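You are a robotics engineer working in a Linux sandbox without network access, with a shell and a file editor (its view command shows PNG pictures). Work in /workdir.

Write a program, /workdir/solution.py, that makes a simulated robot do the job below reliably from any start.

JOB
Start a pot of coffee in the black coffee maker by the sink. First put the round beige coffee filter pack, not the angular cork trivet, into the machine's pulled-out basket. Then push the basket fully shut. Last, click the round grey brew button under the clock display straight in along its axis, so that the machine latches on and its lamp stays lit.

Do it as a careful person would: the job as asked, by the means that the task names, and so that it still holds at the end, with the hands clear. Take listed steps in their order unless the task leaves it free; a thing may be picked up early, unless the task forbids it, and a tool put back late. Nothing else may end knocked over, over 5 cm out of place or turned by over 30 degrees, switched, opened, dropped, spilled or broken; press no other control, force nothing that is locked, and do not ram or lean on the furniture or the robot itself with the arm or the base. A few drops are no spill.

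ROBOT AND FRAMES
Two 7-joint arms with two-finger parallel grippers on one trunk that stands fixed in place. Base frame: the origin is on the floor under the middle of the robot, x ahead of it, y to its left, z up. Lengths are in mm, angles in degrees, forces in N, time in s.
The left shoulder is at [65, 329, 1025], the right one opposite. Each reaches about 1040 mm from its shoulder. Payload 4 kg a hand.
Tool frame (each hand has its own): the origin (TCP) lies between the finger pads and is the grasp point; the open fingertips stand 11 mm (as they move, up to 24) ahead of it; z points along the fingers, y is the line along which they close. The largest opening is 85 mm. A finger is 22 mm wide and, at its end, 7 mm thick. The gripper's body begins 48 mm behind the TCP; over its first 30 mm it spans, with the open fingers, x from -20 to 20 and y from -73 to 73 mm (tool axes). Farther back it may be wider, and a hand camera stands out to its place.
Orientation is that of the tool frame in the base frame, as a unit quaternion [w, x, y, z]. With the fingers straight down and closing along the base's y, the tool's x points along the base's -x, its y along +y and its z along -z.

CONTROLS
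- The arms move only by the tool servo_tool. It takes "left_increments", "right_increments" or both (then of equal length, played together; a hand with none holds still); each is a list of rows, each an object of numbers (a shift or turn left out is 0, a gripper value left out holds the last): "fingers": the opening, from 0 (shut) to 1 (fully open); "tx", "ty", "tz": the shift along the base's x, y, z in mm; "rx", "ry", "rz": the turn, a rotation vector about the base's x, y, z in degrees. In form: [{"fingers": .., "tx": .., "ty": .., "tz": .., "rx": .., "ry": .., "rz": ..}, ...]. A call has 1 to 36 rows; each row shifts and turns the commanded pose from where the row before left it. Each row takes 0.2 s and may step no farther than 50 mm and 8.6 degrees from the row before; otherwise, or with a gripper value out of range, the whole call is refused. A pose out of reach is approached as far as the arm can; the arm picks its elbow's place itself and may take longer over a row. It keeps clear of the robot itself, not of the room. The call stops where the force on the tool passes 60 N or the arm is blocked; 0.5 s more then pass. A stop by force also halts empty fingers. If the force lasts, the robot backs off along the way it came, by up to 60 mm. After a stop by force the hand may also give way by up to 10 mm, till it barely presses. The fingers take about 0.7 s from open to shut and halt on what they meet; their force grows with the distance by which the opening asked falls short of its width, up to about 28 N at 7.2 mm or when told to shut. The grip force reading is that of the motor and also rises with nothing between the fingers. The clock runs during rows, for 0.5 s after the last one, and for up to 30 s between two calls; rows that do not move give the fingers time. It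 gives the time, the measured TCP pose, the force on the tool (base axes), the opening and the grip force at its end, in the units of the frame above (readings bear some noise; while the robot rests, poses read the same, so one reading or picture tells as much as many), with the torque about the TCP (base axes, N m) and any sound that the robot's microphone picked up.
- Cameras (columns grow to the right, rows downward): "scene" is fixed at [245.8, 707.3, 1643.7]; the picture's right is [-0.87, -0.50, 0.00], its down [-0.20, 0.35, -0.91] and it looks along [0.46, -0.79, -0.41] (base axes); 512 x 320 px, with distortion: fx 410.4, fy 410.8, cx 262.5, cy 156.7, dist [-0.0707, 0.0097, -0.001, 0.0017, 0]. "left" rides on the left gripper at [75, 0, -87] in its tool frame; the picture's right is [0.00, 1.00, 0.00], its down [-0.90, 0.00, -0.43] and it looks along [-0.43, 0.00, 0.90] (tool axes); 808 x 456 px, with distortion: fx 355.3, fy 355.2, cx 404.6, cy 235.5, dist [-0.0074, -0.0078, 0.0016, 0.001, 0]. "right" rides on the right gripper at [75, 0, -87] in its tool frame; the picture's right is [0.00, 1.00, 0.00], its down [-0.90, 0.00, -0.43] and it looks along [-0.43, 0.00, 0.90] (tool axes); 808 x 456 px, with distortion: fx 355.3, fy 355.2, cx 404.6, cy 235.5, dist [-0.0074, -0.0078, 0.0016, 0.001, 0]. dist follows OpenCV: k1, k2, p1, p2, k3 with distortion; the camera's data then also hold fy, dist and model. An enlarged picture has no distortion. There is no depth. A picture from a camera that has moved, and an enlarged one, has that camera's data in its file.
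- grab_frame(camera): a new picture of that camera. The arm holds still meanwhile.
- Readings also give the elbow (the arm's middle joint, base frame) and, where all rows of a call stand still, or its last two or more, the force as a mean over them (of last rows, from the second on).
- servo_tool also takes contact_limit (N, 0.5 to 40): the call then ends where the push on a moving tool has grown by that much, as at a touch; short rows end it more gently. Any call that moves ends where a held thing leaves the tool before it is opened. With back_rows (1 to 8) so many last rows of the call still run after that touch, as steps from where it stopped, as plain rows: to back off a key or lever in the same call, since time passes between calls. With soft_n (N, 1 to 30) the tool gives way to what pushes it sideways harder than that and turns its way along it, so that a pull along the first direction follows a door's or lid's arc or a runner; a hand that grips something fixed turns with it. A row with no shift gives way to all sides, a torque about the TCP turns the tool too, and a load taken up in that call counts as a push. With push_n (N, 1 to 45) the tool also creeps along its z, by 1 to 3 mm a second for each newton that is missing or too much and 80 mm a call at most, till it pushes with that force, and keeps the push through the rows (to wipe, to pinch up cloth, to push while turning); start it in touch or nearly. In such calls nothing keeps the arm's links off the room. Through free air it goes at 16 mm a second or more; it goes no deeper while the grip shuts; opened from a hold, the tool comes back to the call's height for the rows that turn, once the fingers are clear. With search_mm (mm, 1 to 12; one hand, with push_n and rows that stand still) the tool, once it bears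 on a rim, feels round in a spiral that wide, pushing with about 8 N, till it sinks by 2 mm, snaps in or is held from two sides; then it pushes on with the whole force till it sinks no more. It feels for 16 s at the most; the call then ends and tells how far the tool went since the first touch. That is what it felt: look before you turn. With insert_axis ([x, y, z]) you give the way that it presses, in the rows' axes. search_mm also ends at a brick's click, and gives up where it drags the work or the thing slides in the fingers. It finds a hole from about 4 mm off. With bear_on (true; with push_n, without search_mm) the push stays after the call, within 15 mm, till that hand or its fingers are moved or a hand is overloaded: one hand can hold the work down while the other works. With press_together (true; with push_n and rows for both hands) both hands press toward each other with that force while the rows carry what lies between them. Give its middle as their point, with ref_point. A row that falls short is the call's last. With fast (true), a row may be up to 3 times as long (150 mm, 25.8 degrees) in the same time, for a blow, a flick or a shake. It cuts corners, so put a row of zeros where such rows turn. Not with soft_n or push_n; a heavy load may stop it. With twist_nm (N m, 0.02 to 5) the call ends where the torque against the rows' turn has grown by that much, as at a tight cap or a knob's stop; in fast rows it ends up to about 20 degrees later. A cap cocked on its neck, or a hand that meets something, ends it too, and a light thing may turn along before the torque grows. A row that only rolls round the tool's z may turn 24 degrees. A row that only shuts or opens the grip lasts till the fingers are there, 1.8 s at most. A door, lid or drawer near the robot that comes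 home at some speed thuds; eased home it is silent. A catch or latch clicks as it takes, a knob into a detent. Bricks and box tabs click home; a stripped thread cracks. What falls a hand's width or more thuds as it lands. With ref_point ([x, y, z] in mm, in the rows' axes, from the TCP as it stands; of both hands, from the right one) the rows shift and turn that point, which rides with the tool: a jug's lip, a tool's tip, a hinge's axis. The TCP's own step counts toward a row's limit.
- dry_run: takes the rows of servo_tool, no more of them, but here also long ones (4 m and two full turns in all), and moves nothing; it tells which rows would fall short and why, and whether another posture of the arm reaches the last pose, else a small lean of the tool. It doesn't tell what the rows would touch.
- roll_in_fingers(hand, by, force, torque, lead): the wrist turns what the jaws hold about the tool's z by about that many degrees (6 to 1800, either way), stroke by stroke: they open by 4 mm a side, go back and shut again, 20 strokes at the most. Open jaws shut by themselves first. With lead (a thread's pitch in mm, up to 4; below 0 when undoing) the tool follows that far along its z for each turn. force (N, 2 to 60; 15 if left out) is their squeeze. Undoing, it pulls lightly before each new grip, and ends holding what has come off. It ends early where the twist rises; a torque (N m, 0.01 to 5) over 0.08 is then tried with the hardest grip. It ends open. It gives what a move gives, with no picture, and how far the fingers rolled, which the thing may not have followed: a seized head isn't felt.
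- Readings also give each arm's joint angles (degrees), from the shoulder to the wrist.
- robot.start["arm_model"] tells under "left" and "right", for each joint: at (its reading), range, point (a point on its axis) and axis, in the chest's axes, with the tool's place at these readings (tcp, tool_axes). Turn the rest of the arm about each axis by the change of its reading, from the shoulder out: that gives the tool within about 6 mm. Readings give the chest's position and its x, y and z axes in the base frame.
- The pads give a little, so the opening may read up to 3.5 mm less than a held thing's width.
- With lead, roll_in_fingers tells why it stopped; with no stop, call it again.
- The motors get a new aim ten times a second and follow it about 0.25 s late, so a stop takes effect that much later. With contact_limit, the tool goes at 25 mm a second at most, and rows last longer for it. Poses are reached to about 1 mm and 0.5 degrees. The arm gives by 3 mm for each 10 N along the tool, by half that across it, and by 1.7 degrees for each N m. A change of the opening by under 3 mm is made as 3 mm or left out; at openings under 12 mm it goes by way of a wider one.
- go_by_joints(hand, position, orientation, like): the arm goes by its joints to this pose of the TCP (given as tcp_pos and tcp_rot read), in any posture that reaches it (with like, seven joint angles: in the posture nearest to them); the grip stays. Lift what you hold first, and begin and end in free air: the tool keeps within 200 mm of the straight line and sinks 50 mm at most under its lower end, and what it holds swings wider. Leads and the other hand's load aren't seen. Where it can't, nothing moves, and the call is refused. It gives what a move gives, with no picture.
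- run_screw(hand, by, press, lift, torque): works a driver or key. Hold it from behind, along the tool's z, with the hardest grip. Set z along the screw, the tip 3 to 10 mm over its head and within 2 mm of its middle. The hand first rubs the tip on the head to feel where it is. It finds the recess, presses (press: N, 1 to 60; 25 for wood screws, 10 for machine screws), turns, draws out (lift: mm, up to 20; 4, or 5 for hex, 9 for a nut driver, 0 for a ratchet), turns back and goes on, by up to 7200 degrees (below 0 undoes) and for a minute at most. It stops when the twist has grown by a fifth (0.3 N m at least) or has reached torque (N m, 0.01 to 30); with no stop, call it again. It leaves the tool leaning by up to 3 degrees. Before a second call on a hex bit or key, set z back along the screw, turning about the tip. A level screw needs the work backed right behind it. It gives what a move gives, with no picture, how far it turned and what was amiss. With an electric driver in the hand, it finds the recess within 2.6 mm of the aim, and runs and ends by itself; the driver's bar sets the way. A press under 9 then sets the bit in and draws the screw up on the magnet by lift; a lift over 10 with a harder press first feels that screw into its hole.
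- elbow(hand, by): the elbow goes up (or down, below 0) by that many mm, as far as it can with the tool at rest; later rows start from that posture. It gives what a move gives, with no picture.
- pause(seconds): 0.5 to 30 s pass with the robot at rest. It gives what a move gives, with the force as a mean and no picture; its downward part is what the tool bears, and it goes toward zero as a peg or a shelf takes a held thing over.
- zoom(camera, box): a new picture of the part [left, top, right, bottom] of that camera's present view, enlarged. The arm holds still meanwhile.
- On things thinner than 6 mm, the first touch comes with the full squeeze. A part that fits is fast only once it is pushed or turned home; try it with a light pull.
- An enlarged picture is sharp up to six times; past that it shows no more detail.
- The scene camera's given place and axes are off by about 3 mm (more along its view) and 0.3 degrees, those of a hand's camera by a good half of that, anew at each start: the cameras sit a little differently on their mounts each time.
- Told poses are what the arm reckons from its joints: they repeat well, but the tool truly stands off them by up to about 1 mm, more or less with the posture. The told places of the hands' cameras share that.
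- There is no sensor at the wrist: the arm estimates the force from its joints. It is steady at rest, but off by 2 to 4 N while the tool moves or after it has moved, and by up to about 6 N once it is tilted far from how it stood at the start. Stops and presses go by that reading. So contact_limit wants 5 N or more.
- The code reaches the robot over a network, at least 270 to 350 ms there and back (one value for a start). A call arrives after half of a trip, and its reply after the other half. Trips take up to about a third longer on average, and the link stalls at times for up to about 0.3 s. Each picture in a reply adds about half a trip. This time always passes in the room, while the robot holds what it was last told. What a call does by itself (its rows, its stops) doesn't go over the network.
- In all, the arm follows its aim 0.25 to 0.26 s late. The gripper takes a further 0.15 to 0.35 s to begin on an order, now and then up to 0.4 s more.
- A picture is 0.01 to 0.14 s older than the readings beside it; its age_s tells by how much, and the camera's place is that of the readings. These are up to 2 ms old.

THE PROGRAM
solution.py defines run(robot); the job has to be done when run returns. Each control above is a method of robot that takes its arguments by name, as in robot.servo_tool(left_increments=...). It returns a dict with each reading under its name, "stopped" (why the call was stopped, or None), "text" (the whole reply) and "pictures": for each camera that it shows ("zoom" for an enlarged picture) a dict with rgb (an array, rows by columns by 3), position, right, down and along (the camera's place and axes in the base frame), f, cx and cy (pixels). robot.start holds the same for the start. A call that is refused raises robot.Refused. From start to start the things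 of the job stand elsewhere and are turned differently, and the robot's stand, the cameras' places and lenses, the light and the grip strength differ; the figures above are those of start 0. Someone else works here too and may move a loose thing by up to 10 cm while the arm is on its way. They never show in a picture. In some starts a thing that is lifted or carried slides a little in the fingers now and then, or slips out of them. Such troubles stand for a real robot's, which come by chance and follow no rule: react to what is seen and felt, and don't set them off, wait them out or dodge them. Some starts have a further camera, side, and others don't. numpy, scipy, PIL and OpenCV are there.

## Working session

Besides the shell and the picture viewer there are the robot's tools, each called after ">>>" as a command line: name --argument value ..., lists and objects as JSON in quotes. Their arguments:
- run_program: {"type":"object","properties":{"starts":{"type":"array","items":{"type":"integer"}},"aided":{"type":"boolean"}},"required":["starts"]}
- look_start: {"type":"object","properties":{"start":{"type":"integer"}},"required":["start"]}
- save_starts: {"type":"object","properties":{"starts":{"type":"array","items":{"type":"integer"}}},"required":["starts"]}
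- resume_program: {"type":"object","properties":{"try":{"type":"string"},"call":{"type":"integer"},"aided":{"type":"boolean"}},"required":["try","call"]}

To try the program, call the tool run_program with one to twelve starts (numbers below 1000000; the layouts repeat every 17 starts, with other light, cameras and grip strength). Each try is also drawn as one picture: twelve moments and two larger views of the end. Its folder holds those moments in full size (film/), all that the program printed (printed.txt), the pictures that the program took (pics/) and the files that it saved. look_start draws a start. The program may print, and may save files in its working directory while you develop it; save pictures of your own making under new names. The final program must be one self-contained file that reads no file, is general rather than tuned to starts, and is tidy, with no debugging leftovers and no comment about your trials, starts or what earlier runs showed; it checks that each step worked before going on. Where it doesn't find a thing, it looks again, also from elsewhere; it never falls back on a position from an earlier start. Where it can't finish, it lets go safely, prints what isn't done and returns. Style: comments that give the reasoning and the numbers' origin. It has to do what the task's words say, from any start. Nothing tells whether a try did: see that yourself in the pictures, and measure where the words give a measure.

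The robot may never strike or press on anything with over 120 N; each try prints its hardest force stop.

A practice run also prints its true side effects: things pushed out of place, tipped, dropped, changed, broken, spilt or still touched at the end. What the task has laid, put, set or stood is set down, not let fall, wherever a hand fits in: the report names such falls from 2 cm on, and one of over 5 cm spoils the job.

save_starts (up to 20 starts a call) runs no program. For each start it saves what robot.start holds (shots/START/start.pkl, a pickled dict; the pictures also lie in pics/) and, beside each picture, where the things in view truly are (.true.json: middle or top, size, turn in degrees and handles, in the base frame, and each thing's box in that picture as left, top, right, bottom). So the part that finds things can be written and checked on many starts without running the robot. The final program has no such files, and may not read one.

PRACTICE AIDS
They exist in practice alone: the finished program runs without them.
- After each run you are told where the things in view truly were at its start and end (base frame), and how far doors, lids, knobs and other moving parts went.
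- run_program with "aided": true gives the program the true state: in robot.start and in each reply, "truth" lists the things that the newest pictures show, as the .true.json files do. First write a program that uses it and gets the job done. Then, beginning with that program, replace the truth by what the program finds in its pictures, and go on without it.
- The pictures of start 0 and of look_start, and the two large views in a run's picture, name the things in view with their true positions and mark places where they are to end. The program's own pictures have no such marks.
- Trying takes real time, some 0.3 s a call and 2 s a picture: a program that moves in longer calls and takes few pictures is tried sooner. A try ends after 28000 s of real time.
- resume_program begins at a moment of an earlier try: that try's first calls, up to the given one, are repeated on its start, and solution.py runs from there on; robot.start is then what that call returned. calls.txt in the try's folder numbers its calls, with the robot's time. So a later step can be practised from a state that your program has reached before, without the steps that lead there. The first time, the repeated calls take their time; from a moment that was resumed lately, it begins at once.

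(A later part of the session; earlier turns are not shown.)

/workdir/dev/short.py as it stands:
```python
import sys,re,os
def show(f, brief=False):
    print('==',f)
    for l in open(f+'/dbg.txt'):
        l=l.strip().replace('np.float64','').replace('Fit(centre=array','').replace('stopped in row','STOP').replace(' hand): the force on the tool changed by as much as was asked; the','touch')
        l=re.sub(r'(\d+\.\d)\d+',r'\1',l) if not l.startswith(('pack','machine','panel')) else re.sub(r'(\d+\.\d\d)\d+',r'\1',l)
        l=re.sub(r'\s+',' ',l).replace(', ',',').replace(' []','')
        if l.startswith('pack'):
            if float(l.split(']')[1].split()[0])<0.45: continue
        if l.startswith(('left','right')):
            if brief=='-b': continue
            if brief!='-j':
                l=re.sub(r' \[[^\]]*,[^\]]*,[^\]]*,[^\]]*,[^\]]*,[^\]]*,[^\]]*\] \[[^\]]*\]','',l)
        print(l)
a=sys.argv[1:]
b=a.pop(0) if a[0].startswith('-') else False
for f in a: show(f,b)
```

```bash
cd /workdir && for s in 7 4 14; do python dev/short.py runs/013_start$s | grep -B2 -A1 "^press" | cut -c1-130; done; python dev/short.py runs/013_start11 | sed -n 12,32p | grep -v "^pack" | cut -c1-150
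```

```text
left 162.1 [ 841.5 48.8 1171.4] [-0.5,3.9,-3.1] 0.0 33.0
left 168.4 [ 848.4 43.8 1172.3] [-3.3,4.9,-3.4] 0.0 30.6 STOP 27 (lefttouch ['heard: click']
press 3.1
left 170.2 [ 829.9 56. 1171.1] [-0.4,1.8,-4.0] 0.0 33.4
left 103.4 [ 803.7 81.2 1169.2] [3.7,-0.3,-0.1] 0.0 29.4
left 110.0 [ 811. 76. 1169.8] [0.7,0.6,-0.5] 0.0 27.0 STOP 29 (lefttouch ['heard: click']
press 1.7
left 111.8 [ 794.1 87. 1169. ] [2.3,0.2,0.0] 0.0 29.1
left 172.3 [ 768.7 46.2 1171. ] [-0.5,0.5,-1.1] 0.0 27.5
left 179.2 [ 776.1 41. 1170.6] [-4.8,2.4,0.0] 0.0 24.8 STOP 30 (lefttouch ['heard: click']
press 3.3
left 181.0 [ 757.6 52.9 1170.9] [-1.6,-0.1,-0.6] 0.0 27.2
right 32.7 [ 740.3 -237.8 1142.6] [2.2,-1.1,-2.3] 0.0 34.8
right 39.1 [ 798.9 -145.7 1143.4] [1.4,-2.0,-2.9] 0.0 35.3
right 43.7 [ 700.7 -115.5 1185.7] [1.9,1.4,-2.0] 85.2 0.1
left 45.6 [ 708.9 148.2 1169.4] [-0.2,2.1,1.2] 85.2 0.1
panel ([ 833.36,66.14,1169.82]),support=(1.0),seen=(1.0)) ([ 877.44,-37.84,1154.00]),support=(0.66),seen=(1.0)) 62.62
right 48.4 [ 830.9 -83.9 1192.1] [0.6,2.1,-1.0] 0.0 33.2
right 53.5 [ 830.4 -82.5 1162.4] [2.2,0.2,-0.3] 0.0 33.8
right 61.6 [ 790.6 -144.3 1161.1] [2.0,2.9,0.3] 0.0 32.8
right 63.3 [ 789.1 -146.6 1161.1] [3.5,1.5,-0.5] 0.0 33.4 STOP 4 (righttouch
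right 65.3 [ 793.3 -140.5 1191. ] [2.5,2.4,-2.8] 0.0 32.7
right 67.1 [ 742.3 -146.1 1190.8] [-0.7,1.3,-1.6] 85.2 0.1
left 68.2 [ 707.9 149.9 1169.7] [0.3,1.1,2.9] 85.2 0.1
panel ([ 833.25 ,65.98,1169.22]),support=(1.0),seen=(1.0)) ([ 834.73,-102.72,1154.16]),support=(0.77),seen=(1.0)) 140.10
left 70.6 [ 598.6 219.1 1169.8] [2.5,3.0,0.6] 85.2 0.0
right 73.2 [ 525.8 -132.7 1099.9] [1.0,2.7,-1.9] 85.2 0.0
```

```bash
cd /workdir && python dev/short.py runs/013_start1 | grep -v "^pack" | grep -B4 -A4 "left the" | cut -c1-170; tail -4 runs/013_start2/calls.txt; cat > solution.py <<'E'
def run(robot):
    def show(tag, r):
        g = robot.grab_frame(camera="right")
        print(tag, r["t"], r["right_tcp_pos"], r["right_gripper_width"], r["right_gripper_force"], r["right_force"], (r["stopped"] or "")[:70],
              [o["centre"] for o in g["truth"] if "pack" in o["name"]])
    show("pause", robot.pause(seconds=1))
    for i in range(3):
        show("lift", robot.servo_tool(right_increments=[{"tz": 4}] * 2))
    show("pause", robot.pause(seconds=3))
E
```

```text
right 55.1 [ 782.3 -107.2 935. ] [-1.7,-2.7,1.3] 85.3 0.6 STOP 16 (righttouch
right 56.7 [ 782.4 -107. 936.9] [-0.8,-3.0,0.5] 85.3 0.0
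right 58.5 [ 782.4 -107.2 936.9] [-1.5,-3.1,-0.1] 81.4 0.0
right 60.0 [ 782.4 -107.2 936.9] [-1.5,-3.1,0.0] 85.3 0.1
right 62.6 [ 782.8 -106.9 936.5] [-2.6,-2.5,0.5] 81.4 6.1 STOP 2 (right hand): the held thing left the tool; the commanded pose is now the
right 64.1 [ 782.8 -106.8 936.4] [-2.3,-2.5,0.0] 85.3 0.0
right 65.6 [ 782.7 -106.8 936.6] [-2.6,-2.5,0.3] 80.6 4.2
right 67.3 [ 782.7 -106.8 936.6] [-2.3,-2.5,0.0] 85.3 0.0
right 68.9 [ 782.6 -106.8 936.9] [-2.5,-2.4,0.5] 80.3 7.6
20 47.4 s servo_tool
21 48.9 s servo_tool
22 50.1 s servo_tool
23 51.4 s servo_tool
```

>>> resume_program --try "runs/013_start2" --call 22 --aided true

```text
start 2: the program ran to its end; ended at 64 s after 10 calls; force stops 0; side effects: none; picture: runs/014_start2/film.png
truly, at the start (base frame, mm): coffee filter pack middle [763.0, -175.0, 930.0], turned 136.0 degrees; inside of the coffee filter basket top [834.0, -102.0, 1124.0], turned -123.0 degrees; coffee filter basket middle [829.0, -109.0, 1131.0], slid to 140.0 (shut 0.0, open 140.0); brew button middle [832.0, 66.0, 1169.0], slid to -0.0 (shut 0.0, open 3.0); tap spout middle [708.0, -589.0, 1002.0], turned to 0.0 degrees (shut 0.0, open 80.0); toilet door middle [573.0, 651.0, 896.0], turned to 0.0 degrees (shut 0.0, open 100.0); hot tap middle [797.0, -631.0, 969.0], turned to 0.0 degrees (shut 0.0, open 120.0)
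truly, at the end (base frame, mm): coffee filter pack middle [766.0, -172.0, 930.0], turned 142.0 degrees; inside of the coffee filter basket top [834.0, -102.0, 1124.0], turned -123.0 degrees; coffee filter basket middle [829.0, -109.0, 1131.0], slid to 140.0 (shut 0.0, open 140.0); brew button middle [832.0, 66.0, 1169.0], slid to -0.0 (shut 0.0, open 3.0); cork trivet middle [966.0, -232.0, 926.0], turned -110.0 degrees; coffee carafe middle [902.0, 42.0, 1029.0], turned -73.0 degrees; coffee maker middle [938.0, -3.0, 1078.0], turned -123.0 degrees; top sink drawer middle [891.0, -54.0, 716.0], slid to 0.0 (shut 0.0, open 352.0); coffee maker lid middle [907.0, 15.0, 1243.0], turned to 0.0 degrees (shut 0.0, open 130.0); coffee maker cord middle [1158.0, -89.0, 927.0]; tap spout middle [708.0, -589.0, 1002.0], turned to 0.0 degrees (shut 0.0, open 80.0)
truly, parts that move: coffee filter basket slides from 0 (shut) to 140 (open) mm: 140 at the start, 140 to 140 on the way, 140 at the end; brew button slides from 0 (shut) to 3 (open) mm: -0 at the start, -0 to -0 on the way, -0 at the end; tap spout turns from 0 (shut) to 80 (open) degrees: 0 at the start, 0 to 0 on the way, 0 at the end; toilet door turns from 0 (shut) to 100 (open) degrees: 0 at the start, 0 to 0 on the way, 0 at the end; hot tap turns from 0 (shut) to 120 (open) degrees: 0 at the start, 0 to 0 on the way, 0 at the end; coffee maker lid turns from 0 (shut) to 130 (open) degrees: 0 at the start, 0 to 0 on the way, 0 at the end; top sink drawer slides from 0 (shut) to 352 (open) mm: 0 at the start, 0 to 0 on the way, 0 at the end
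pause 52.0 [763.6, -171.8, 937.2] 82.1 14.6 [1.0, 1.2, 0.6]  [[765.0, -172.0, 930.0]]
lift 54.3 [763.4, -171.0, 945.9] 82.3 4.7 [-0.4, 1.0, -0.5] stopped in row 2 (right hand): the held thing left the tool; the comma [[765.0, -171.0, 930.0]]
lift 56.8 [763.2, -171.8, 954.4] 81.6 0.1 [0.6, 2.5, -1.3]  [[766.0, -172.0, 930.0]]
lift 58.6 [763.5, -171.3, 961.7] 81.6 0.2 [-0.2, 1.1, -2.2]  [[766.0, -172.0, 930.0]]
pause 63.1 [763.3, -171.2, 961.7] 81.6 0.0 [0.4, 0.9, -2.2]  [[766.0, -172.0, 930.0]]
```

```bash
cd /workdir && cp dev/main.py solution.py && wc -l solution.py && sed -n 1,420p solution.py
```

```text
811 solution.py
"""Start a pot of coffee: filter pack into the basket, basket shut, brew button.

The left hand's camera measures the machine, the right hand fetches the pack
and pushes the basket home, and the left hand, which faces the control panel,
presses the button. Every place comes from this run's pictures; the constants
are the shapes of the things and of the hand. Lengths in mm, angles in degrees.
"""
from collections import namedtuple

import cv2
import numpy as np
from scipy.ndimage import map_coordinates, maximum_filter
from scipy.spatial.transform import Rotation

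UP = np.array([0.0, 0.0, 1.0])

# The machine's shape, measured by triangulation with the hand cameras.
BUTTON_RADIUS = 9.4
CLOCK_ABOVE_BUTTON = 35.0
LAMP_RIGHT_OF_BUTTON = 21.0
PANEL_BEHIND_BUTTON = 4.0       # the clock and the lamp lie this far behind its face
AXIS_BEHIND_BUTTON = 94.0       # upright axis of the head, the shut basket and the carafe
BUTTON_ABOVE_COUNTER = 249.0
RIM_BELOW_BUTTON = 15.3
BASKET_RADIUS = 78.0
BAND_HEIGHT = 19.5              # the metal band that runs round the basket under its rim
BASKET_DEPTH = 31.0
BASKET_TRAVEL = 140.0
TAB_REACH = 107.0               # from the basket's middle to the end of its tab
TAB_BELOW_RIM = 15.0

# The pack is a puck with chamfered faces, widest along a low band at mid-height.
PACK_RADIUS = 41.8
PACK_HEIGHT = 20.0
PACK_BAND = 6.0

# The hand. Its camera always rides on top, where it is clear of the counter.
JAWS = 85.0
SHUT_TIP = 24.0                 # shut fingertips ahead of the TCP
CORNER_DROP = 15.0              # lowest corner of a slanted open finger under the TCP
PACK_FOOT = 17.0                # underside of a freshly gripped pack under the TCP
WRIST_BEHIND = 310.0
WRIST_REACH = 718.0             # 1040 mm of reach less the hand, and a little bend left
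RIGHT_SHOULDER = np.array([65.0, -329.0, 1025.0])
HAND_BALLS = np.array(          # x, y, z in the tool frame and radius: the open hand's bulk
    [[0, side * y, z, r] for side in (-1, 1)
     for y, z, r in ((46, 0, 12), (50, -22, 14), (56, -48, 20), (42, -75, 26))]
    + [[82, 0, -99, 22]]
    + [[58, y, -151, 24] for y in (-30, 0, 30)]
    + [[0, 0, z, 46] for z in range(-110, -351, -30)], float)

# The pack rises to the rim this far from the basket's middle: both radii and 15 mm.
LIFT_DISTANCE = 135.0
# Fingers point this far left of the button's axis while they carry the pack. That
# keeps the hand between the head and the tab, and the wrist before the wall cabinet.
CARRY_ANGLE = 39.0
# The force estimate wanders by up to 4 N in motion, so a touch needs more than that.
TOUCH = 6.0
# Force limits for one push after another, till it works. The first bottoms the button
# (about 4 N) whatever the estimate's error, and stays under the 12 N that shift the machine.
PUSHES = (10, 14, 20, 28)
ATTEMPTS = 8


def dbg(*a):
    with open("dbg.txt", "a") as f:
        print(*a, file=f)


class Trouble(Exception):
    """A step did not work."""


def direction(heading):
    """The level unit vector at this angle from the base's x."""
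    return np.array([np.cos(np.radians(heading)), np.sin(np.radians(heading)), 0.0])


def bearing(vector):
    return np.degrees(np.arctan2(vector[1], vector[0]))


def level(point, z):
    return np.array([point[0], point[1], z])


def aim(heading, pitch):
    """Fingers along the heading and pitched down, closing level, camera on top."""
    sin, cos = np.sin(np.radians(pitch)), np.cos(np.radians(pitch))
    z = cos * direction(heading) - sin * UP
    x = sin * direction(heading) + cos * UP
    return Rotation.from_matrix(np.column_stack([x, np.cross(z, x), z]))


# ---------------------------------------------------------------- seeing

class View:
    """A picture with its camera model and the part that the fingers hide."""

    def __init__(self, picture, fingers=()):
        self.rgb = cv2.GaussianBlur(picture["rgb"].astype(np.float32), (0, 0), 0.8)
        # Steps in the logarithm don't depend on exposure, colour cast or shadow.
        self.tone = np.log(self.rgb + 12)
        self.eye = np.array(picture["position"], float)
        self.axes = np.array([picture[k] for k in ("right", "down", "along")], float)
        self.focal = np.array([picture["f"], picture.get("fy", picture["f"])])
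        self.centre = np.array([picture["cx"], picture["cy"]])
        self.dist = np.array(picture.get("dist", np.zeros(5)), float)
        self.free = np.ones(self.rgb.shape[:2], np.uint8)
        for corners in fingers:
            hull = cv2.convexHull(np.round(self.pixels(corners)).astype(np.int32))
            cv2.fillConvexPoly(self.free, hull, 0)

    def pixels(self, points):
        x, y, z = np.moveaxis((points - self.eye) @ self.axes.T, -1, 0)
        # The clamps put what lies behind or far beside the lens outside the picture.
        x, y = (np.clip(c / np.maximum(z, 1e-3), -1.6, 1.6) for c in (x, y))
        k1, k2, p1, p2, k3 = self.dist
        r2 = x * x + y * y
        radial = 1 + r2 * (k1 + r2 * (k2 + r2 * k3))
        u = x * radial + 2 * p1 * x * y + p2 * (r2 + 2 * x * x)
        v = y * radial + 2 * p2 * x * y + p1 * (r2 + 2 * y * y)
        return np.stack([u, v], -1) * self.focal + self.centre

    def ray(self, pixel):
        flat = (np.array(pixel, float) - self.centre) / self.focal
        x, y = cv2.undistortPoints(flat.reshape(1, 1, 2), np.eye(3), self.dist).ravel()
        ray = np.array([x, y, 1.0]) @ self.axes
        return ray / np.linalg.norm(ray)

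    def sample(self, image, points, order=1):
        """The image's three channels at these places; NaN where they can't be seen."""
        where = np.moveaxis(self.pixels(points), -1, 0)[::-1]
        values = np.stack([map_coordinates(image[..., c], where, order=order) for c in range(3)], -1)
        values[map_coordinates(self.free, where, order=0) == 0] = np.nan
        return values

    def colour(self, points):
        """Median colour of those places that can be seen."""
        values = self.sample(self.rgb, points)
        values = values[~np.isnan(values[:, 0])]
        return np.median(values, axis=0) if len(values) else np.zeros(3)


def circle(count, first=(1, 0, 0), second=(0, 1, 0)):
    """Unit spokes and tangents of a circle in the plane of two axes."""
    angles = np.linspace(0, 2 * np.pi, count, endpoint=False)[:, None]
    first, second = np.array(first, float), np.array(second, float)
    return (np.cos(angles) * first + np.sin(angles) * second,
            np.cos(angles) * second - np.sin(angles) * first)


# An outline gives, for a camera at to_eye from a thing's middle, points on the edges of
# its bright part, the tangents there, and the directions from bright to dark.

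def pack_outline(to_eye):
    spokes, tangents = circle(72)
    # Where the band faces the camera its lower edge bounds the pack, elsewhere its upper.
    height = np.where(spokes @ to_eye > PACK_RADIUS, -PACK_BAND / 2, PACK_BAND / 2)
    return PACK_RADIUS * spokes + height[:, None] * UP, tangents, spokes


def band_outline(to_eye):
    """Both edges of the near side of the basket's band, from the rim's middle."""
    spokes, tangents = circle(90)
    near = spokes @ to_eye > BASKET_RADIUS + 0.03 * np.linalg.norm(to_eye)
    top, ups = BASKET_RADIUS * spokes[near], np.tile(UP, (near.sum(), 1))
    return (np.vstack([top, top - BAND_HEIGHT * UP]), np.vstack([tangents[near]] * 2),
            np.vstack([ups, -ups]))


def button_outline(heading):
    spokes, tangents = circle(36, direction(heading + 90), UP)
    return lambda to_eye: (BUTTON_RADIUS * spokes, tangents, spokes)


def grid(centre, spans, step):
    """Places round the centre, as an array indexed by x, y and z."""
    steps = [np.arange(-(span // step), span // step + 1) * step for span in spans]
    return centre + np.stack(np.meshgrid(*steps, indexing="ij"), -1)


def likely_places(views, outline, places, gap, count=1):
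    """The places of a grid where the outline best parts bright from dark, best first."""
    score = np.zeros(places.shape[:-1])
    middle = places.reshape(-1, 3).mean(axis=0)
    for view in views:
        points, _, outward = outline(view.eye - middle)
        for point, out in zip(points[::2], outward[::2]):
            inner, outer = (view.sample(view.tone, places + point + s * gap * out, 0) for s in (-1, 1))
            # Each point's say is capped, so that a few strong edges can't outvote the shape.
            score += np.nan_to_num(np.clip((inner - outer).mean(axis=-1), -0.2, 0.45))
    peaks = score == maximum_filter(score, 7)
    return places[peaks][np.argsort(-score[peaks])[:count]]


Fit = namedtuple("Fit", "centre support seen")


def fit_outline(views, outline, centre, reach, known=()):
    """Move an outline onto the pictures' edges, except along the known directions.

    Tells what share of its visible part lies on an edge, and what share is visible.
    """
    centre = np.array(centre, float)
    for span in (reach, reach, reach / 2, 2.0, 2.0):
        offsets = np.arange(-span - 1, span + 1.01, 0.25)
        normals, misses, strengths, visible = [], [], [], []
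        for view in views:
            points, tangents, outward = outline(view.eye - centre)
            profile = view.sample(view.tone, centre + points[:, None] + outward[:, None] * offsets[:, None])
            visible.append(~np.isnan(profile).any(axis=(1, 2)))
            # The fall over 2 mm in the best channel: red against the counter, blue against wood.
            fall = np.nan_to_num(profile[:, :-8] - profile[:, 8:]).max(axis=-1)
            # An edge holds the outline's point to the plane through the eye and the tangent.
            normal = np.cross(tangents, centre + points - view.eye)
            normal /= np.linalg.norm(normal, axis=1, keepdims=True)
            normals.append(normal)
            misses.append(offsets[4:-4][fall.argmax(axis=1)] * (normal * outward).sum(axis=1))
            strengths.append(fall.max(axis=1))
        normals, misses, strengths, visible = map(np.concatenate, (normals, misses, strengths, visible))
        edge = visible & (strengths > 0.12)
        if edge.sum() < 10:
            return Fit(centre, 0.0, visible.mean())
        stiffness = 0.02 * np.eye(3) + sum(1e4 * np.outer(k, k) for k in known)
        shift = np.zeros(3)
        for scale in np.geomspace(span, 0.7, 8):
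            weighted = normals.T * edge / (1 + ((misses - normals @ shift) / scale) ** 2) ** 2
            shift = np.linalg.solve(weighted @ normals + stiffness, weighted @ misses)
        centre += shift
    on_edge = edge & (np.abs(misses - normals @ shift) < 1.0)
    return Fit(centre, on_edge.sum() / visible.sum(), visible.mean())


def find_clock(view):
    """The ray to the middle of the clock, the only strongly cyan thing, or None."""
    red, green, blue = np.moveaxis(view.rgb, -1, 0)
    glow = np.minimum(green, blue) - 1.3 * red
    mask = cv2.dilate((glow > 10).astype(np.uint8), np.ones((5, 5), np.uint8))
    count, labels, boxes, _ = cv2.connectedComponentsWithStats(mask)
    sums = np.bincount(labels.ravel(), np.maximum(glow, 0).ravel())
    sums[0] = 0
    if count < 2 or sums.max() < 400:
        return None
    left, top, width, height, _ = boxes[sums.argmax()]
    window = np.s_[top:top + height, left:left + width]
    # The digits outshine their glow, and their box is centred whatever the time.
    light = np.where(blue[window] > red[window], blue[window], 0)
    rows, columns = np.nonzero(light > 0.7 * light.max())
    return view.ray([left + (columns.min() + columns.max()) / 2, top + (rows.min() + rows.max()) / 2])


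def crossing(eyes, rays):
    """The point nearest to all rays, and by how much the farthest misses it."""
    across = [np.eye(3) - np.outer(ray, ray) for ray in rays]
    point = np.linalg.lstsq(sum(across), sum(a @ e for a, e in zip(across, eyes)), rcond=None)[0]
    return point, max(np.linalg.norm(a @ (point - e)) for a, e in zip(across, eyes))


def find_pack(view, near, span, drops=(0,)):
    """The pack's middle within span of a place, or of those lower by the drops, or None.

    The trivet has the same colour, but its straight sides fit half a circle at best.
    """
    spokes, _ = circle(12)
    top = np.vstack([r * spokes for r in (10, 20, 28)]) + PACK_HEIGHT / 2 * UP
    best = None
    for drop in drops:
        places = grid(near - drop * UP, (span, span, 0), 4.0)
        for place in likely_places([view], pack_outline, places, 5.0, 5):
            fit = fit_outline([view], pack_outline, place, 7.0)
            red, green, blue = view.colour(fit.centre + top)
            beige = red > 70 and red > 0.95 * green and green > 0.95 * blue and blue > 0.3 * red
            dbg("pack", np.round(fit.centre, 1), round(fit.support, 2), round(fit.seen, 2), int(red), int(green), int(blue))
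            if (beige and fit.support > 0.62 and fit.seen > 0.4 and abs(fit.centre[2] - place[2]) < 30
                    and (best is None or fit.support > best.support)):
                best = fit
    return None if best is None else best.centre


class Machine:
    """Where the coffee maker stands, from its button and its basket's rim."""

    def __init__(self, button, basket):
        self.button = button
        # The basket slides square to the button's axis, so the two fix the machine's turn.
        span = (basket - button)[:2]
        self.opening = np.sqrt(max(span @ span - AXIS_BEHIND_BUTTON ** 2, 0))
        self.heading = bearing(span) + np.degrees(np.arctan2(self.opening, AXIS_BEHIND_BUTTON))
        self.inward = direction(self.heading)
        self.shutward = direction(self.heading + 90)
        self.counter = button[2] - BUTTON_ABOVE_COUNTER

    @property
    def axis(self):
        """Where the rim's middle is when the basket is shut."""
        return self.button + AXIS_BEHIND_BUTTON * self.inward - RIM_BELOW_BUTTON * UP

    @property
    def basket(self):
        return self.axis - self.opening * self.shutward

    def clearance(self, position, rotation):
        """Distance from the open hand to the machine, taken as upright cylinders."""
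        axis = self.axis
        rim = self.basket[2]
        solids = ((axis, 88, self.counter, rim + 100),                           # base, carafe, head
                  (axis + 115 * self.inward, 70, self.counter, rim + 100),       # water tower
                  (self.basket, 80, rim - 21, rim),                              # band
                  (self.basket, 60, rim - 45, rim),                              # bowl
                  (self.basket - 92 * self.shutward, 23, rim - 22, rim - 10))    # tab
        balls = position + rotation.apply(HAND_BALLS[:, :3])
        gaps = [np.hypot(np.maximum(np.linalg.norm((balls - centre)[:, :2], axis=1) - radius, 0),
                         balls[:, 2] - np.clip(balls[:, 2], low, high))
                for centre, radius, low, high in solids]
        return np.min(gaps - HAND_BALLS[:, 3])


# ---------------------------------------------------------------- moving

class Arm:
    def __init__(self, robot, side):
        self.robot, self.side, self.reply = robot, side, robot.start

    def reading(self, name):
        return self.reply[f"{self.side}_{name}"]

    @property
    def position(self):
        return np.array(self.reading("tcp_pos"), float)

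    @property
    def rotation(self):
        return Rotation.from_quat(np.roll(self.reading("tcp_rot"), -1))

    @property
    def heading(self):
        return bearing(self.rotation.apply([0, 1, 0])) + 90

    @property
    def width(self):
        return self.reading("gripper_width")

    @property
    def grip_force(self):
        return self.reading("gripper_force")

    def play(self, rows, **options):
        """Run rows in as few calls as allowed; tells why they stopped, or None."""
        for first in range(0, len(rows), 36):
            self.reply = self.robot.servo_tool(**{f"{self.side}_increments": rows[first:first + 36]}, **options)
            dbg( self.side, self.reply["t"], self.position, self.reading("force"), self.width, self.reading("gripper_force"), self.reading("joint angles"), self.reading("elbow"), (self.reply["stopped"] or "")[:90], [l for l in self.reply["text"].split("\n") if "heard" in l])
            if self.reply["stopped"]:
                break
        return self.reply["stopped"]

    def rows(self, poses, step, fingers=None):
        """Even rows along straight lines through (position, rotation) poses."""
        rows, here, turned = [], self.position, self.rotation
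        for position, rotation in poses:
            shift = position - here
            turn = (rotation * turned.inv()).as_rotvec(degrees=True)
            count = int(max(np.linalg.norm(shift) / step, np.linalg.norm(turn) / 7)) + 1
            row = dict(zip(("tx", "ty", "tz", "rx", "ry", "rz"), (np.r_[shift, turn] / count).tolist()))
            rows += [row if fingers is None else {**row, "fingers": fingers}] * count
            here, turned = position, rotation
        return rows

    def move(self, *poses, step=30.0, fingers=None):
        """Go through free air, and make sure that the hand got there."""
        stopped = self.play(self.rows(poses, step, fingers))
        if not stopped and np.linalg.norm(self.position - poses[-1][0]) > 4:
            stopped = self.play(self.rows(poses[-1:], 10.0))
        if stopped or np.linalg.norm(self.position - poses[-1][0]) > 10:
            raise Trouble(f"the {self.side} hand did not get where it should ({stopped or 'out of reach'})")

    def feel(self, position, rotation, step, limit=TOUCH):
        """Go in short rows, so that a touch ends the move gently; tells whether one did."""
        return bool(self.play(self.rows([(position, rotation)], step), contact_limit=limit))

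    def grip(self, opening):
        """Ask for this opening in mm; the second row lets the force settle."""
        self.play([{"fingers": float(opening / JAWS)}] * 2)

    def camera_up(self, heading):
        """Roll the hanging hand till its camera leads, the way that centres the last joint."""
        sense = self.robot.start["arm_model"][self.side]["axis"][6][2]
        turn = (heading - self.heading) % 360
        turn = min((turn, turn - 360), key=lambda t: abs(self.reading("joint angles")[6] + sense * t))
        count = int(abs(turn) / 8) + 1
        if self.play([{"rz": float(turn / count), "fingers": 1.0}] * count):
            raise Trouble(f"the {self.side} hand could not turn")

    def look(self):
        picture = self.robot.grab_frame(camera=self.side)["pictures"][self.side]
        # Each finger as two boxes (x, y outward of the pad, z): the tip and its linkage.
        ahead = SHUT_TIP - 13 * (self.width / JAWS) ** 2
        boxes = (((-13, 13), (-1, 14), (ahead + 1, ahead - 40)), ((-18, 18), (0, 45), (ahead - 36, -60)))
        fingers = [self.position + self.rotation.apply(
            [[x, side * (self.width / 2 + y), z] for x in xs for y in ys for z in zs])
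            for xs, ys, zs in boxes for side in (-1, 1)]
        return View(picture, fingers)


# ---------------------------------------------------------------- the job

class Job:
    def __init__(self, robot):
        self.robot = robot
        self.left, self.right = Arm(robot, "left"), Arm(robot, "right")
        self.machine = None

    # -- the machine

    def sight_clock(self):
        """Triangulate the clock from two places in the free air where the left hand starts."""
        left = self.left
        home = left.position
        for heading, rise in ((-28, 70), (-50, 110), (-5, 110), (-28, 0), (-28, 150)):
            eyes, rays = [], []
```

```bash
cd /workdir && sed -n 420,1000p solution.py
```

```text
            eyes, rays = [], []
            for offset in ([140, -70, rise], [130, -200, rise]):
                left.move((home + offset, aim(heading, 0)))
                view = left.look()
                ray = find_clock(view)
                if ray is not None:
                    eyes.append(view.eye)
                    rays.append(ray)
            if len(rays) == 2:
                clock, miss = crossing(eyes, rays)
                dbg("clock", clock, miss)
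                if miss < 6 and 200 < (clock - eyes[0]) @ rays[0] < 900:
                    return clock, bearing(rays[0])
        raise Trouble("the coffee maker's clock is not to be seen")

    def face_panel(self, button, heading, distance, fingers=None):
        """Point the left hand at the button from this far, and look."""
        self.left.move((button - distance * direction(heading), aim(heading, 0)), fingers=fingers)
        return self.left.look()

    def measure_machine(self):
        self.left.camera_up(-28)
        clock, sight = self.sight_clock()
        guess = clock - CLOCK_ABOVE_BUTTON * UP - PANEL_BEHIND_BUTTON * direction(sight)
        # Two views some 30 degrees apart give depth about as well as they give direction.
        for distance, sides in ((190, (25, -8)), (150, (15, -15)), (230, (32, 0))):
            views = [self.face_panel(guess, sight + side, distance) for side in sides]
            outline = button_outline(sight)
            place = likely_places(views, outline, grid(guess, (16, 16, 8), 1.5), 2.0)[0]
            button = fit_outline(views, outline, place, 3.0)
            # Seen from the front the basket stands out to the right, somewhere along its travel.
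            guess_rim = (button.centre - RIM_BELOW_BUTTON * UP + AXIS_BEHIND_BUTTON * direction(sight)
                         - BASKET_TRAVEL * direction(sight + 90))
            place = likely_places(views, band_outline, grid(guess_rim, (100, 100, 0), 3.0), 3.0)[0]
            basket = fit_outline(views, band_outline, place, 5.0, known=[UP])
            machine = Machine(button.centre, basket.centre)
            dbg("machine", button, basket, machine.heading, machine.opening)
            if button.support > 0.5 and basket.support > 0.4 and abs(machine.opening - BASKET_TRAVEL) < 25:
                self.machine = machine
                self.park_left()
                return
        raise Trouble("the brew button and the pulled-out basket could not be made out")

    def park_left(self):
        machine = self.machine
        self.left.move((machine.button - 280 * machine.inward, aim(machine.heading, 0)))

    def measure_panel(self):
        """Measure anew, from straight ahead, the button and how far the basket stands out."""
        machine = self.machine
        turn = Rotation.from_euler("z", machine.heading, degrees=True).as_matrix()
        for distance in (150, 190, 120):
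            views = [self.face_panel(machine.button, machine.heading, distance)]
            outline = button_outline(machine.heading)
            places = machine.button + grid(np.zeros(3), (0, 24, 6), 1.5) @ turn.T
            button = fit_outline(views, outline, likely_places(views, outline, places, 2.0)[0], 3.0,
                                 known=[machine.inward])
            if button.support < 0.5:
                continue
            machine.button = button.centre
            places = machine.axis - np.arange(-6, BASKET_TRAVEL + 10, 2.0)[:, None] * machine.shutward
            basket = fit_outline(views, band_outline, likely_places(views, band_outline, places, 2.0)[0], 3.0,
                                 known=[machine.inward])
            dbg("panel", button, basket, (machine.axis - basket.centre) @ machine.shutward)
            if basket.support > 0.3:
                machine.opening = (machine.axis - basket.centre) @ machine.shutward
                return
        raise Trouble("the machine's front could not be made out")

    # -- the pack

    @property
    def carry_heading(self):
        return self.machine.heading + CARRY_ANGLE

    @property
    def carry_height(self):
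        """TCP height at which the pack passes 15 mm over the rim, 46 mm over the floor."""
        return self.machine.basket[2] + PACK_FOOT + 15

    @property
    def carry_pitch(self):
        """As steep as the reach allows: that keeps the knuckles off the basket's rim."""
        above = level(self.machine.basket - 20 * direction(self.carry_heading), self.carry_height)
        for pitch in (48, 45, 42, 39):
            wrist = above - aim(self.carry_heading, pitch).apply([0, 0, WRIST_BEHIND])
            if np.linalg.norm(wrist - RIGHT_SHOULDER) < WRIST_REACH:
                break
        return pitch

    def lift_spot(self, z):
        """Over open counter beside the basket, short of both the sink and the front edge."""
        return level(self.machine.basket - LIFT_DISTANCE * direction(self.carry_heading), z)

    def outside(self, position, heading):
        """The place straight back from this one where the hand is out from under the basket."""
        ahead = direction(heading)
        return position - max((position - self.machine.basket) @ ahead + LIFT_DISTANCE + 10, 0) * ahead

    def withdraw(self):
        """Take the right hand up from what it is at, and back out of the machine's way."""
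        right, machine = self.right, self.machine
        here, rotation = right.position, right.rotation
        if here[2] > machine.basket[2] - BASKET_DEPTH:
            floor = self.carry_height if np.linalg.norm((here - machine.basket)[:2]) < 100 else 0
        else:
            floor = machine.counter + CORNER_DROP + PACK_HEIGHT + 4
            if machine.clearance(level(here, floor), rotation) < 3:
                floor = 0
        raised = level(here, max(here[2], floor))
        for place, step in ((raised, 8.0), (self.outside(raised, right.heading), 20.0)):
            if np.linalg.norm(place - right.position) > 3:
                right.move((place, rotation), step=step)

    def search_pack(self):
        """Look over the counter, from further places if need be."""
        machine = self.machine
        near = level(machine.basket - 60 * direction(self.carry_heading), machine.counter + PACK_HEIGHT / 2)
        for back, aside, turn, pitch in ((310, 0, 0, 40), (300, -110, 5, 30), (300, 110, -10, 35),
                                         (370, 0, 0, 50), (220, -60, -15, 25)):
            place = (machine.basket - back * direction(self.carry_heading)
                     + aside * direction(self.carry_heading + 90))
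            self.right.move((level(place, machine.counter + 180), aim(self.carry_heading + turn, pitch)),
                            fingers=1.0)
            pack = find_pack(self.right.look(), near, 300)
            if pack is not None:
                return pack
        return None

    def plan_grasp(self, pack, attempt):
        """Heading and pitch nearest to the carrying ones that keep the hand off the machine."""
        turns = np.roll([0, -12, 12], -attempt).tolist() + [-24, 24]
        best = (-np.inf, None, None)
        for pitch in (self.carry_pitch, 40, 32):
            for turn in turns:
                heading = self.carry_heading + turn
                top = level(pack, pack[2] - PACK_HEIGHT / 2 + CORNER_DROP + 22)
                way = np.linspace(top, self.outside(top - 70 * direction(heading), heading), 12)
                room = min(self.machine.clearance(place - dip * UP, aim(heading, pitch))
                           for place in way for dip in (0, 22))
                if room > 8:
                    return heading, pitch
                best = max(best, (room, heading, pitch))
        if best[0] < 0:
            raise Trouble("the pack lies too close to the machine for the hand")
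        return best[1:]

    def straddle(self, pack, heading, pitch):
        """Bring the open fingers to both sides of the pack; gives its middle as last seen.

        The pack is only 1 to 5 mm narrower than the open jaws, and a finger that came
        down on its chamfer would jam. So the fingers come down behind its middle and
        slide forward, which centres it. It may be moved meanwhile: look at each stop.
        """
        right, rotation, ahead = self.right, aim(heading, pitch), direction(heading)

        def spot(back, gap):
            """TCP behind the pack's middle, with the fingers' corners this gap over its foot."""
            return pack - back * ahead + (CORNER_DROP - PACK_HEIGHT / 2 + gap) * UP

        right.move((self.outside(spot(70, 24), heading) + 15 * UP, rotation),
                   (self.outside(spot(70, 24), heading), rotation), (spot(70, 24), rotation), step=20.0)
        # 7 mm clears the sink's rim and still meets the band; each look must confirm the last.
        for back, tolerance in ((32, 15), (0, 5)):
            seen = find_pack(right.look(), pack, 130)
            if seen is None or np.linalg.norm((seen - pack)[:2]) > tolerance:
                raise Trouble("the pack is no longer where it was")
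            pack = seen
            if right.feel(spot(back, 7), rotation, 3.0):
                raise Trouble("a finger met something on its way round the pack")
        seen = find_pack(right.look(), pack, 12)
        if seen is None or abs((seen - right.position) @ direction(heading + 90)) > 6:
            raise Trouble("the pack is not between the fingers")
        # The band is low: touch the counter, and grip from just above it.
        pack = level(right.position + ((seen - right.position) @ ahead) * ahead, pack[2])
        if right.feel(spot(0, -10), rotation, 0.8):
            right.feel(right.position + 2 * UP, rotation, 1.0)
        if right.position[2] > spot(0, 10)[2]:
            raise Trouble("the fingers do not get down beside the pack")
        return seen

    def squeeze(self):
        """Grip the pack lightly: it weighs well under 1 N, and it crumples from about 18 N.

        It is 80 to 84 mm across as it lies, and the force grows by some 3 N with each mm
        that is asked for less. The jaws take no step under 3 mm, so each one starts from open.
        """
        for opening in np.arange(81.0, 71.0, -1.5):
            self.right.grip(opening)
            if self.right.grip_force > 7:
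                return
            self.right.grip(JAWS)
        raise Trouble("the fingers missed the pack")

    def holding(self):
        return self.right.width > 70 and self.right.grip_force > 1.2

    def slide(self, gripped):
        """Where the held pack is from the TCP, with its height counted from that at the grip.

        Shade on its chamfer falsifies the height by a few mm, but in both looks alike.
        """
        right = self.right
        origin = right.position + gripped * UP
        pack = find_pack(right.look(), origin, 16, (0, 8, 16)) if self.holding() else None
        if pack is None:
            raise Trouble("the pack is not held squarely")
        dbg("slide", pack - origin)
        # The grip slackens when the pack turns a flat side to the pads.
        if right.grip_force < 4.5:
            right.grip(right.width - 4)
        return pack - origin

    def let_go(self):
        """Lower a held pack till the basket or the counter bears it, open, and withdraw."""
        right, machine = self.right, self.machine
        rotation, floor = right.rotation, machine.counter
        if self.holding():
            if right.position[2] > machine.counter + 60:
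                if np.linalg.norm((right.position - machine.basket)[:2]) < 25:
                    floor = machine.basket[2] - BASKET_DEPTH
                else:
                    self.withdraw()
                    right.move((self.lift_spot(right.position[2]), rotation),
                               (self.lift_spot(floor + 45), rotation), step=20.0)
            # Quickly through the height by which the pack may hang low, then slowly.
            if not right.feel(level(right.position, min(right.position[2], floor + 25)), rotation, 2.0):
                right.feel(level(right.position, floor + CORNER_DROP - 9), rotation, 0.8)
        right.grip(JAWS)
        self.withdraw()

    def fetch_pack(self, pack, attempt):
        """One go at taking the pack from the counter to just over the basket's floor."""
        right, machine = self.right, self.machine
        heading, pitch = self.plan_grasp(pack, attempt)
        dbg("grasp", pack, heading, pitch)
        pack = self.straddle(pack, heading, pitch)
        self.squeeze()
        gripped = pack[2] - right.position[2]
        rotation, raised = right.rotation, right.position + 25 * UP
        right.move((raised, rotation), step=6.0)
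        # The pads reach only 8 mm under the pack's middle. Down here a new grip costs little.
        if self.slide(gripped)[2] < -8 and attempt < ATTEMPTS - 3:
            raise Trouble("the pack slid down in the fingers")
        right.move((self.outside(raised, heading), rotation),
                   (self.lift_spot(raised[2]), aim(self.carry_heading, pitch)), step=15.0)
        if pitch < self.carry_pitch - 8:
            raise Trouble("the hand is too flat for the basket and has to take the pack anew")
        carried, ahead = aim(self.carry_heading, self.carry_pitch), direction(self.carry_heading)
        right.move((self.lift_spot(self.carry_height), carried), step=20.0)
        # Carry the pack's own middle to the basket's, higher by as much as it has sunk.
        slide = self.slide(gripped)
        over = level(machine.basket - slide, self.carry_height + np.clip(-slide[2] - 3, 0, 20))
        right.move((self.lift_spot(over[2]), carried), (over - 25 * ahead, carried), (over - 15 * UP, carried),
                   step=15.0)

    def pack_in_basket(self):
        """Look down into the basket: the pack must lie on its floor, under the rim."""
        right, machine = self.right, self.machine
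        rest = machine.basket + (PACK_HEIGHT / 2 - BASKET_DEPTH) * UP
        for back, pitch in ((145, 38), (110, 40)):
            place = level(machine.basket - back * direction(self.carry_heading), self.carry_height + 10)
            rotation = aim(self.carry_heading, pitch)
            right.move((level(right.position, place[2]), rotation), (place, rotation))
            pack = find_pack(right.look(), rest, 40)
            dbg("in basket", None if pack is None else pack - rest)
            if pack is not None:
                break
        self.withdraw()
        return pack is not None and np.linalg.norm((pack - rest)[:2]) < 25 and pack[2] < rest[2] + 12

    def reopen_basket(self):
        """The basket runs so lightly that a bump slides it in: draw it out by its wall."""
        right, machine = self.right, self.machine
        self.measure_panel()
        # With less than 45 mm of it out, the fingers don't fit in beside the head.
        if 45 < machine.opening < BASKET_TRAVEL - 10:
            rotation = aim(self.carry_heading, self.carry_pitch)
            hook = machine.basket - 52 * machine.shutward - 8 * UP - rotation.apply([0, 0, SHUT_TIP])
            above = level(hook, self.carry_height + 5)
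            right.move((level(right.position, above[2]), rotation),
                       (self.outside(above, self.carry_heading), rotation), (above, rotation), fingers=0.0)
            right.feel(hook, rotation, 1.5)
            right.feel(right.position - (BASKET_TRAVEL - machine.opening + 20) * machine.shutward, rotation, 2.0)
            right.move((level(right.position + 8 * machine.shutward, above[2]), rotation), step=6.0)
            right.move((self.outside(right.position, self.carry_heading), rotation), fingers=1.0)
            self.measure_panel()
        self.park_left()
        if machine.opening < BASKET_TRAVEL - 15:
            raise Trouble("the basket has slid in and does not come out again")

    def load_pack(self):
        self.right.camera_up(self.carry_heading)
        for attempt in range(ATTEMPTS):
            pack = self.search_pack()
            if pack is None:
                if self.pack_in_basket():
                    return
                raise Trouble("the filter pack is not to be seen")
            try:
                self.fetch_pack(pack, attempt)
            except Trouble as trouble:
                print(f"Trying again: {trouble}.")
                self.let_go()
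                self.reopen_basket()
            else:
                self.let_go()
            if self.right.position[2] > self.machine.basket[2] and self.pack_in_basket():
                return
        raise Trouble("the filter pack could not be carried to the basket")

    # -- the basket and the button

    def shut_basket(self):
        right, machine = self.right, self.machine
        way = machine.shutward
        # Nearly level and turned a little to the front, the arm stays clear of the wall cabinet.
        rotation = aim(machine.heading + 78, 8)
        home = machine.axis - TAB_REACH * way - TAB_BELOW_RIM * UP - rotation.apply([0, 0, SHUT_TIP])
        clear = home - (BASKET_TRAVEL + 35) * way
        around = level(machine.basket - 175 * direction(machine.heading + 60), home[2] + 10)
        right.move((around, aim(machine.heading + 60, 18)), (clear, rotation), fingers=0.0)
        # The machine stands loose on the counter, so push no harder than the basket needs.
        for limit in PUSHES:
            right.move((home - (machine.opening + 15) * way, rotation), step=15.0)
            if not (machine.opening > 12 and right.feel(home - 9 * way, rotation, 4.0, limit)):
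                right.feel(home + (8 + 0.3 * limit) * way, rotation, 0.6, limit)
            dbg("push", (right.position - home) @ way)
            right.move((right.position - 25 * way, rotation), step=6.0)
            self.measure_panel()
            # The band's place is measured to about 1.5 mm.
            if machine.opening < 2.0:
                right.move((clear, rotation))
                return
        raise Trouble(f"the basket still stands out by {machine.opening:.0f} mm")

    def lamp_lit(self, view):
        """The lit lamp shines as brightly as the display's letters; unlit, a quarter as bright."""
        machine = self.machine
        panel = machine.button + PANEL_BEHIND_BUTTON * machine.inward
        patch = np.array([[0, a, b] for a in (-1, 0, 1) for b in (-1, 0, 1)], float)
        patch = Rotation.from_euler("z", machine.heading, degrees=True).apply(patch)
        lamp = max(view.colour(panel - LAMP_RIGHT_OF_BUTTON * machine.shutward + shift + 0.7 * patch)[0]
                   for shift in 1.2 * patch)
        line = panel + CLOCK_ABOVE_BUTTON * UP + np.linspace(-15, 15, 60)[:, None] * machine.shutward
        letters = np.percentile(np.nan_to_num(view.sample(view.rgb, line)[:, 2]), 90)
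        dbg("lamp", lamp, letters)
        return lamp > 0.65 * letters

    def press_button(self):
        left, machine = self.left, self.machine
        rotation = aim(machine.heading, 0)
        for limit in PUSHES:
            touch = machine.button - SHUT_TIP * machine.inward
            left.move((touch - 30 * machine.inward, rotation), fingers=0.0)
            left.feel(touch - 6 * machine.inward, rotation, 3.0)
            # The button travels 3 mm; its end stop, not the distance, ends the press.
            left.feel(touch + (8 + 0.3 * limit) * machine.inward, rotation, 0.5, limit)
            dbg("press", (left.position - touch) @ machine.inward)
            left.move((touch - 20 * machine.inward, rotation), step=5.0)
            self.face_panel(machine.button, machine.heading, 120, fingers=0.0)
            self.robot.pause(seconds=2)
            if self.lamp_lit(left.look()):
                self.park_left()
                return
            self.measure_panel()
        raise Trouble("the lamp does not stay lit")

    def stand_clear(self):
        """After a failure: set down what is held, and take both hands away."""
        if self.machine is not None:
            for step in (self.let_go, self.park_left):
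                try:
                    step()
                except (Trouble, self.robot.Refused) as trouble:
                    print(f"Could not stand clear: {trouble}.")


def run(robot):
    job = Job(robot)
    steps = [("find the coffee maker", job.measure_machine),
             ("put the filter pack into the basket", job.load_pack),
             ("push the basket shut", job.shut_basket),
             ("switch the machine on", job.press_button)]
    for index, (_, step) in enumerate(steps):
        try:
            step()
        except (Trouble, robot.Refused) as trouble:
            job.stand_clear()
            print(f"Stopped: {trouble}. Not done: {'; '.join(name for name, _ in steps[index:])}.")
            return
    print("The pack is in the basket, the basket is shut and the lamp is lit.")
```

```bash
cd /workdir && ls runs | tail -60 && python dev/sum.py 'runs/01[0-4]*' | cut -c1-400
```

```text
002_start1
003_start0
003_start14
004_start0
005_start6
006_start1
007_start0
007_start10
007_start5
008_start1
008_start2
008_start3
008_start4
008_start6
008_start7
009_start11
009_start12
009_start13
009_start14
009_start15
009_start16
009_start3
009_start8
009_start9
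010_start15
011_start15
011_start2
011_start3
011_start8
012_start3
013_start0
013_start1
013_start11
013_start14
013_start2
013_start4
013_start6
013_start7
013_start8
014_start2Traceback (most recent call last):
  File "/workdir/dev/sum.py", line 6, in <module>
    for l in open(r+'/dbg.txt'):
             ~~~~^^^^^^^^^^^^^^
FileNotFoundError: [Errno 2] No such file or directory: 'runs/010_start15/dbg.txt'
```

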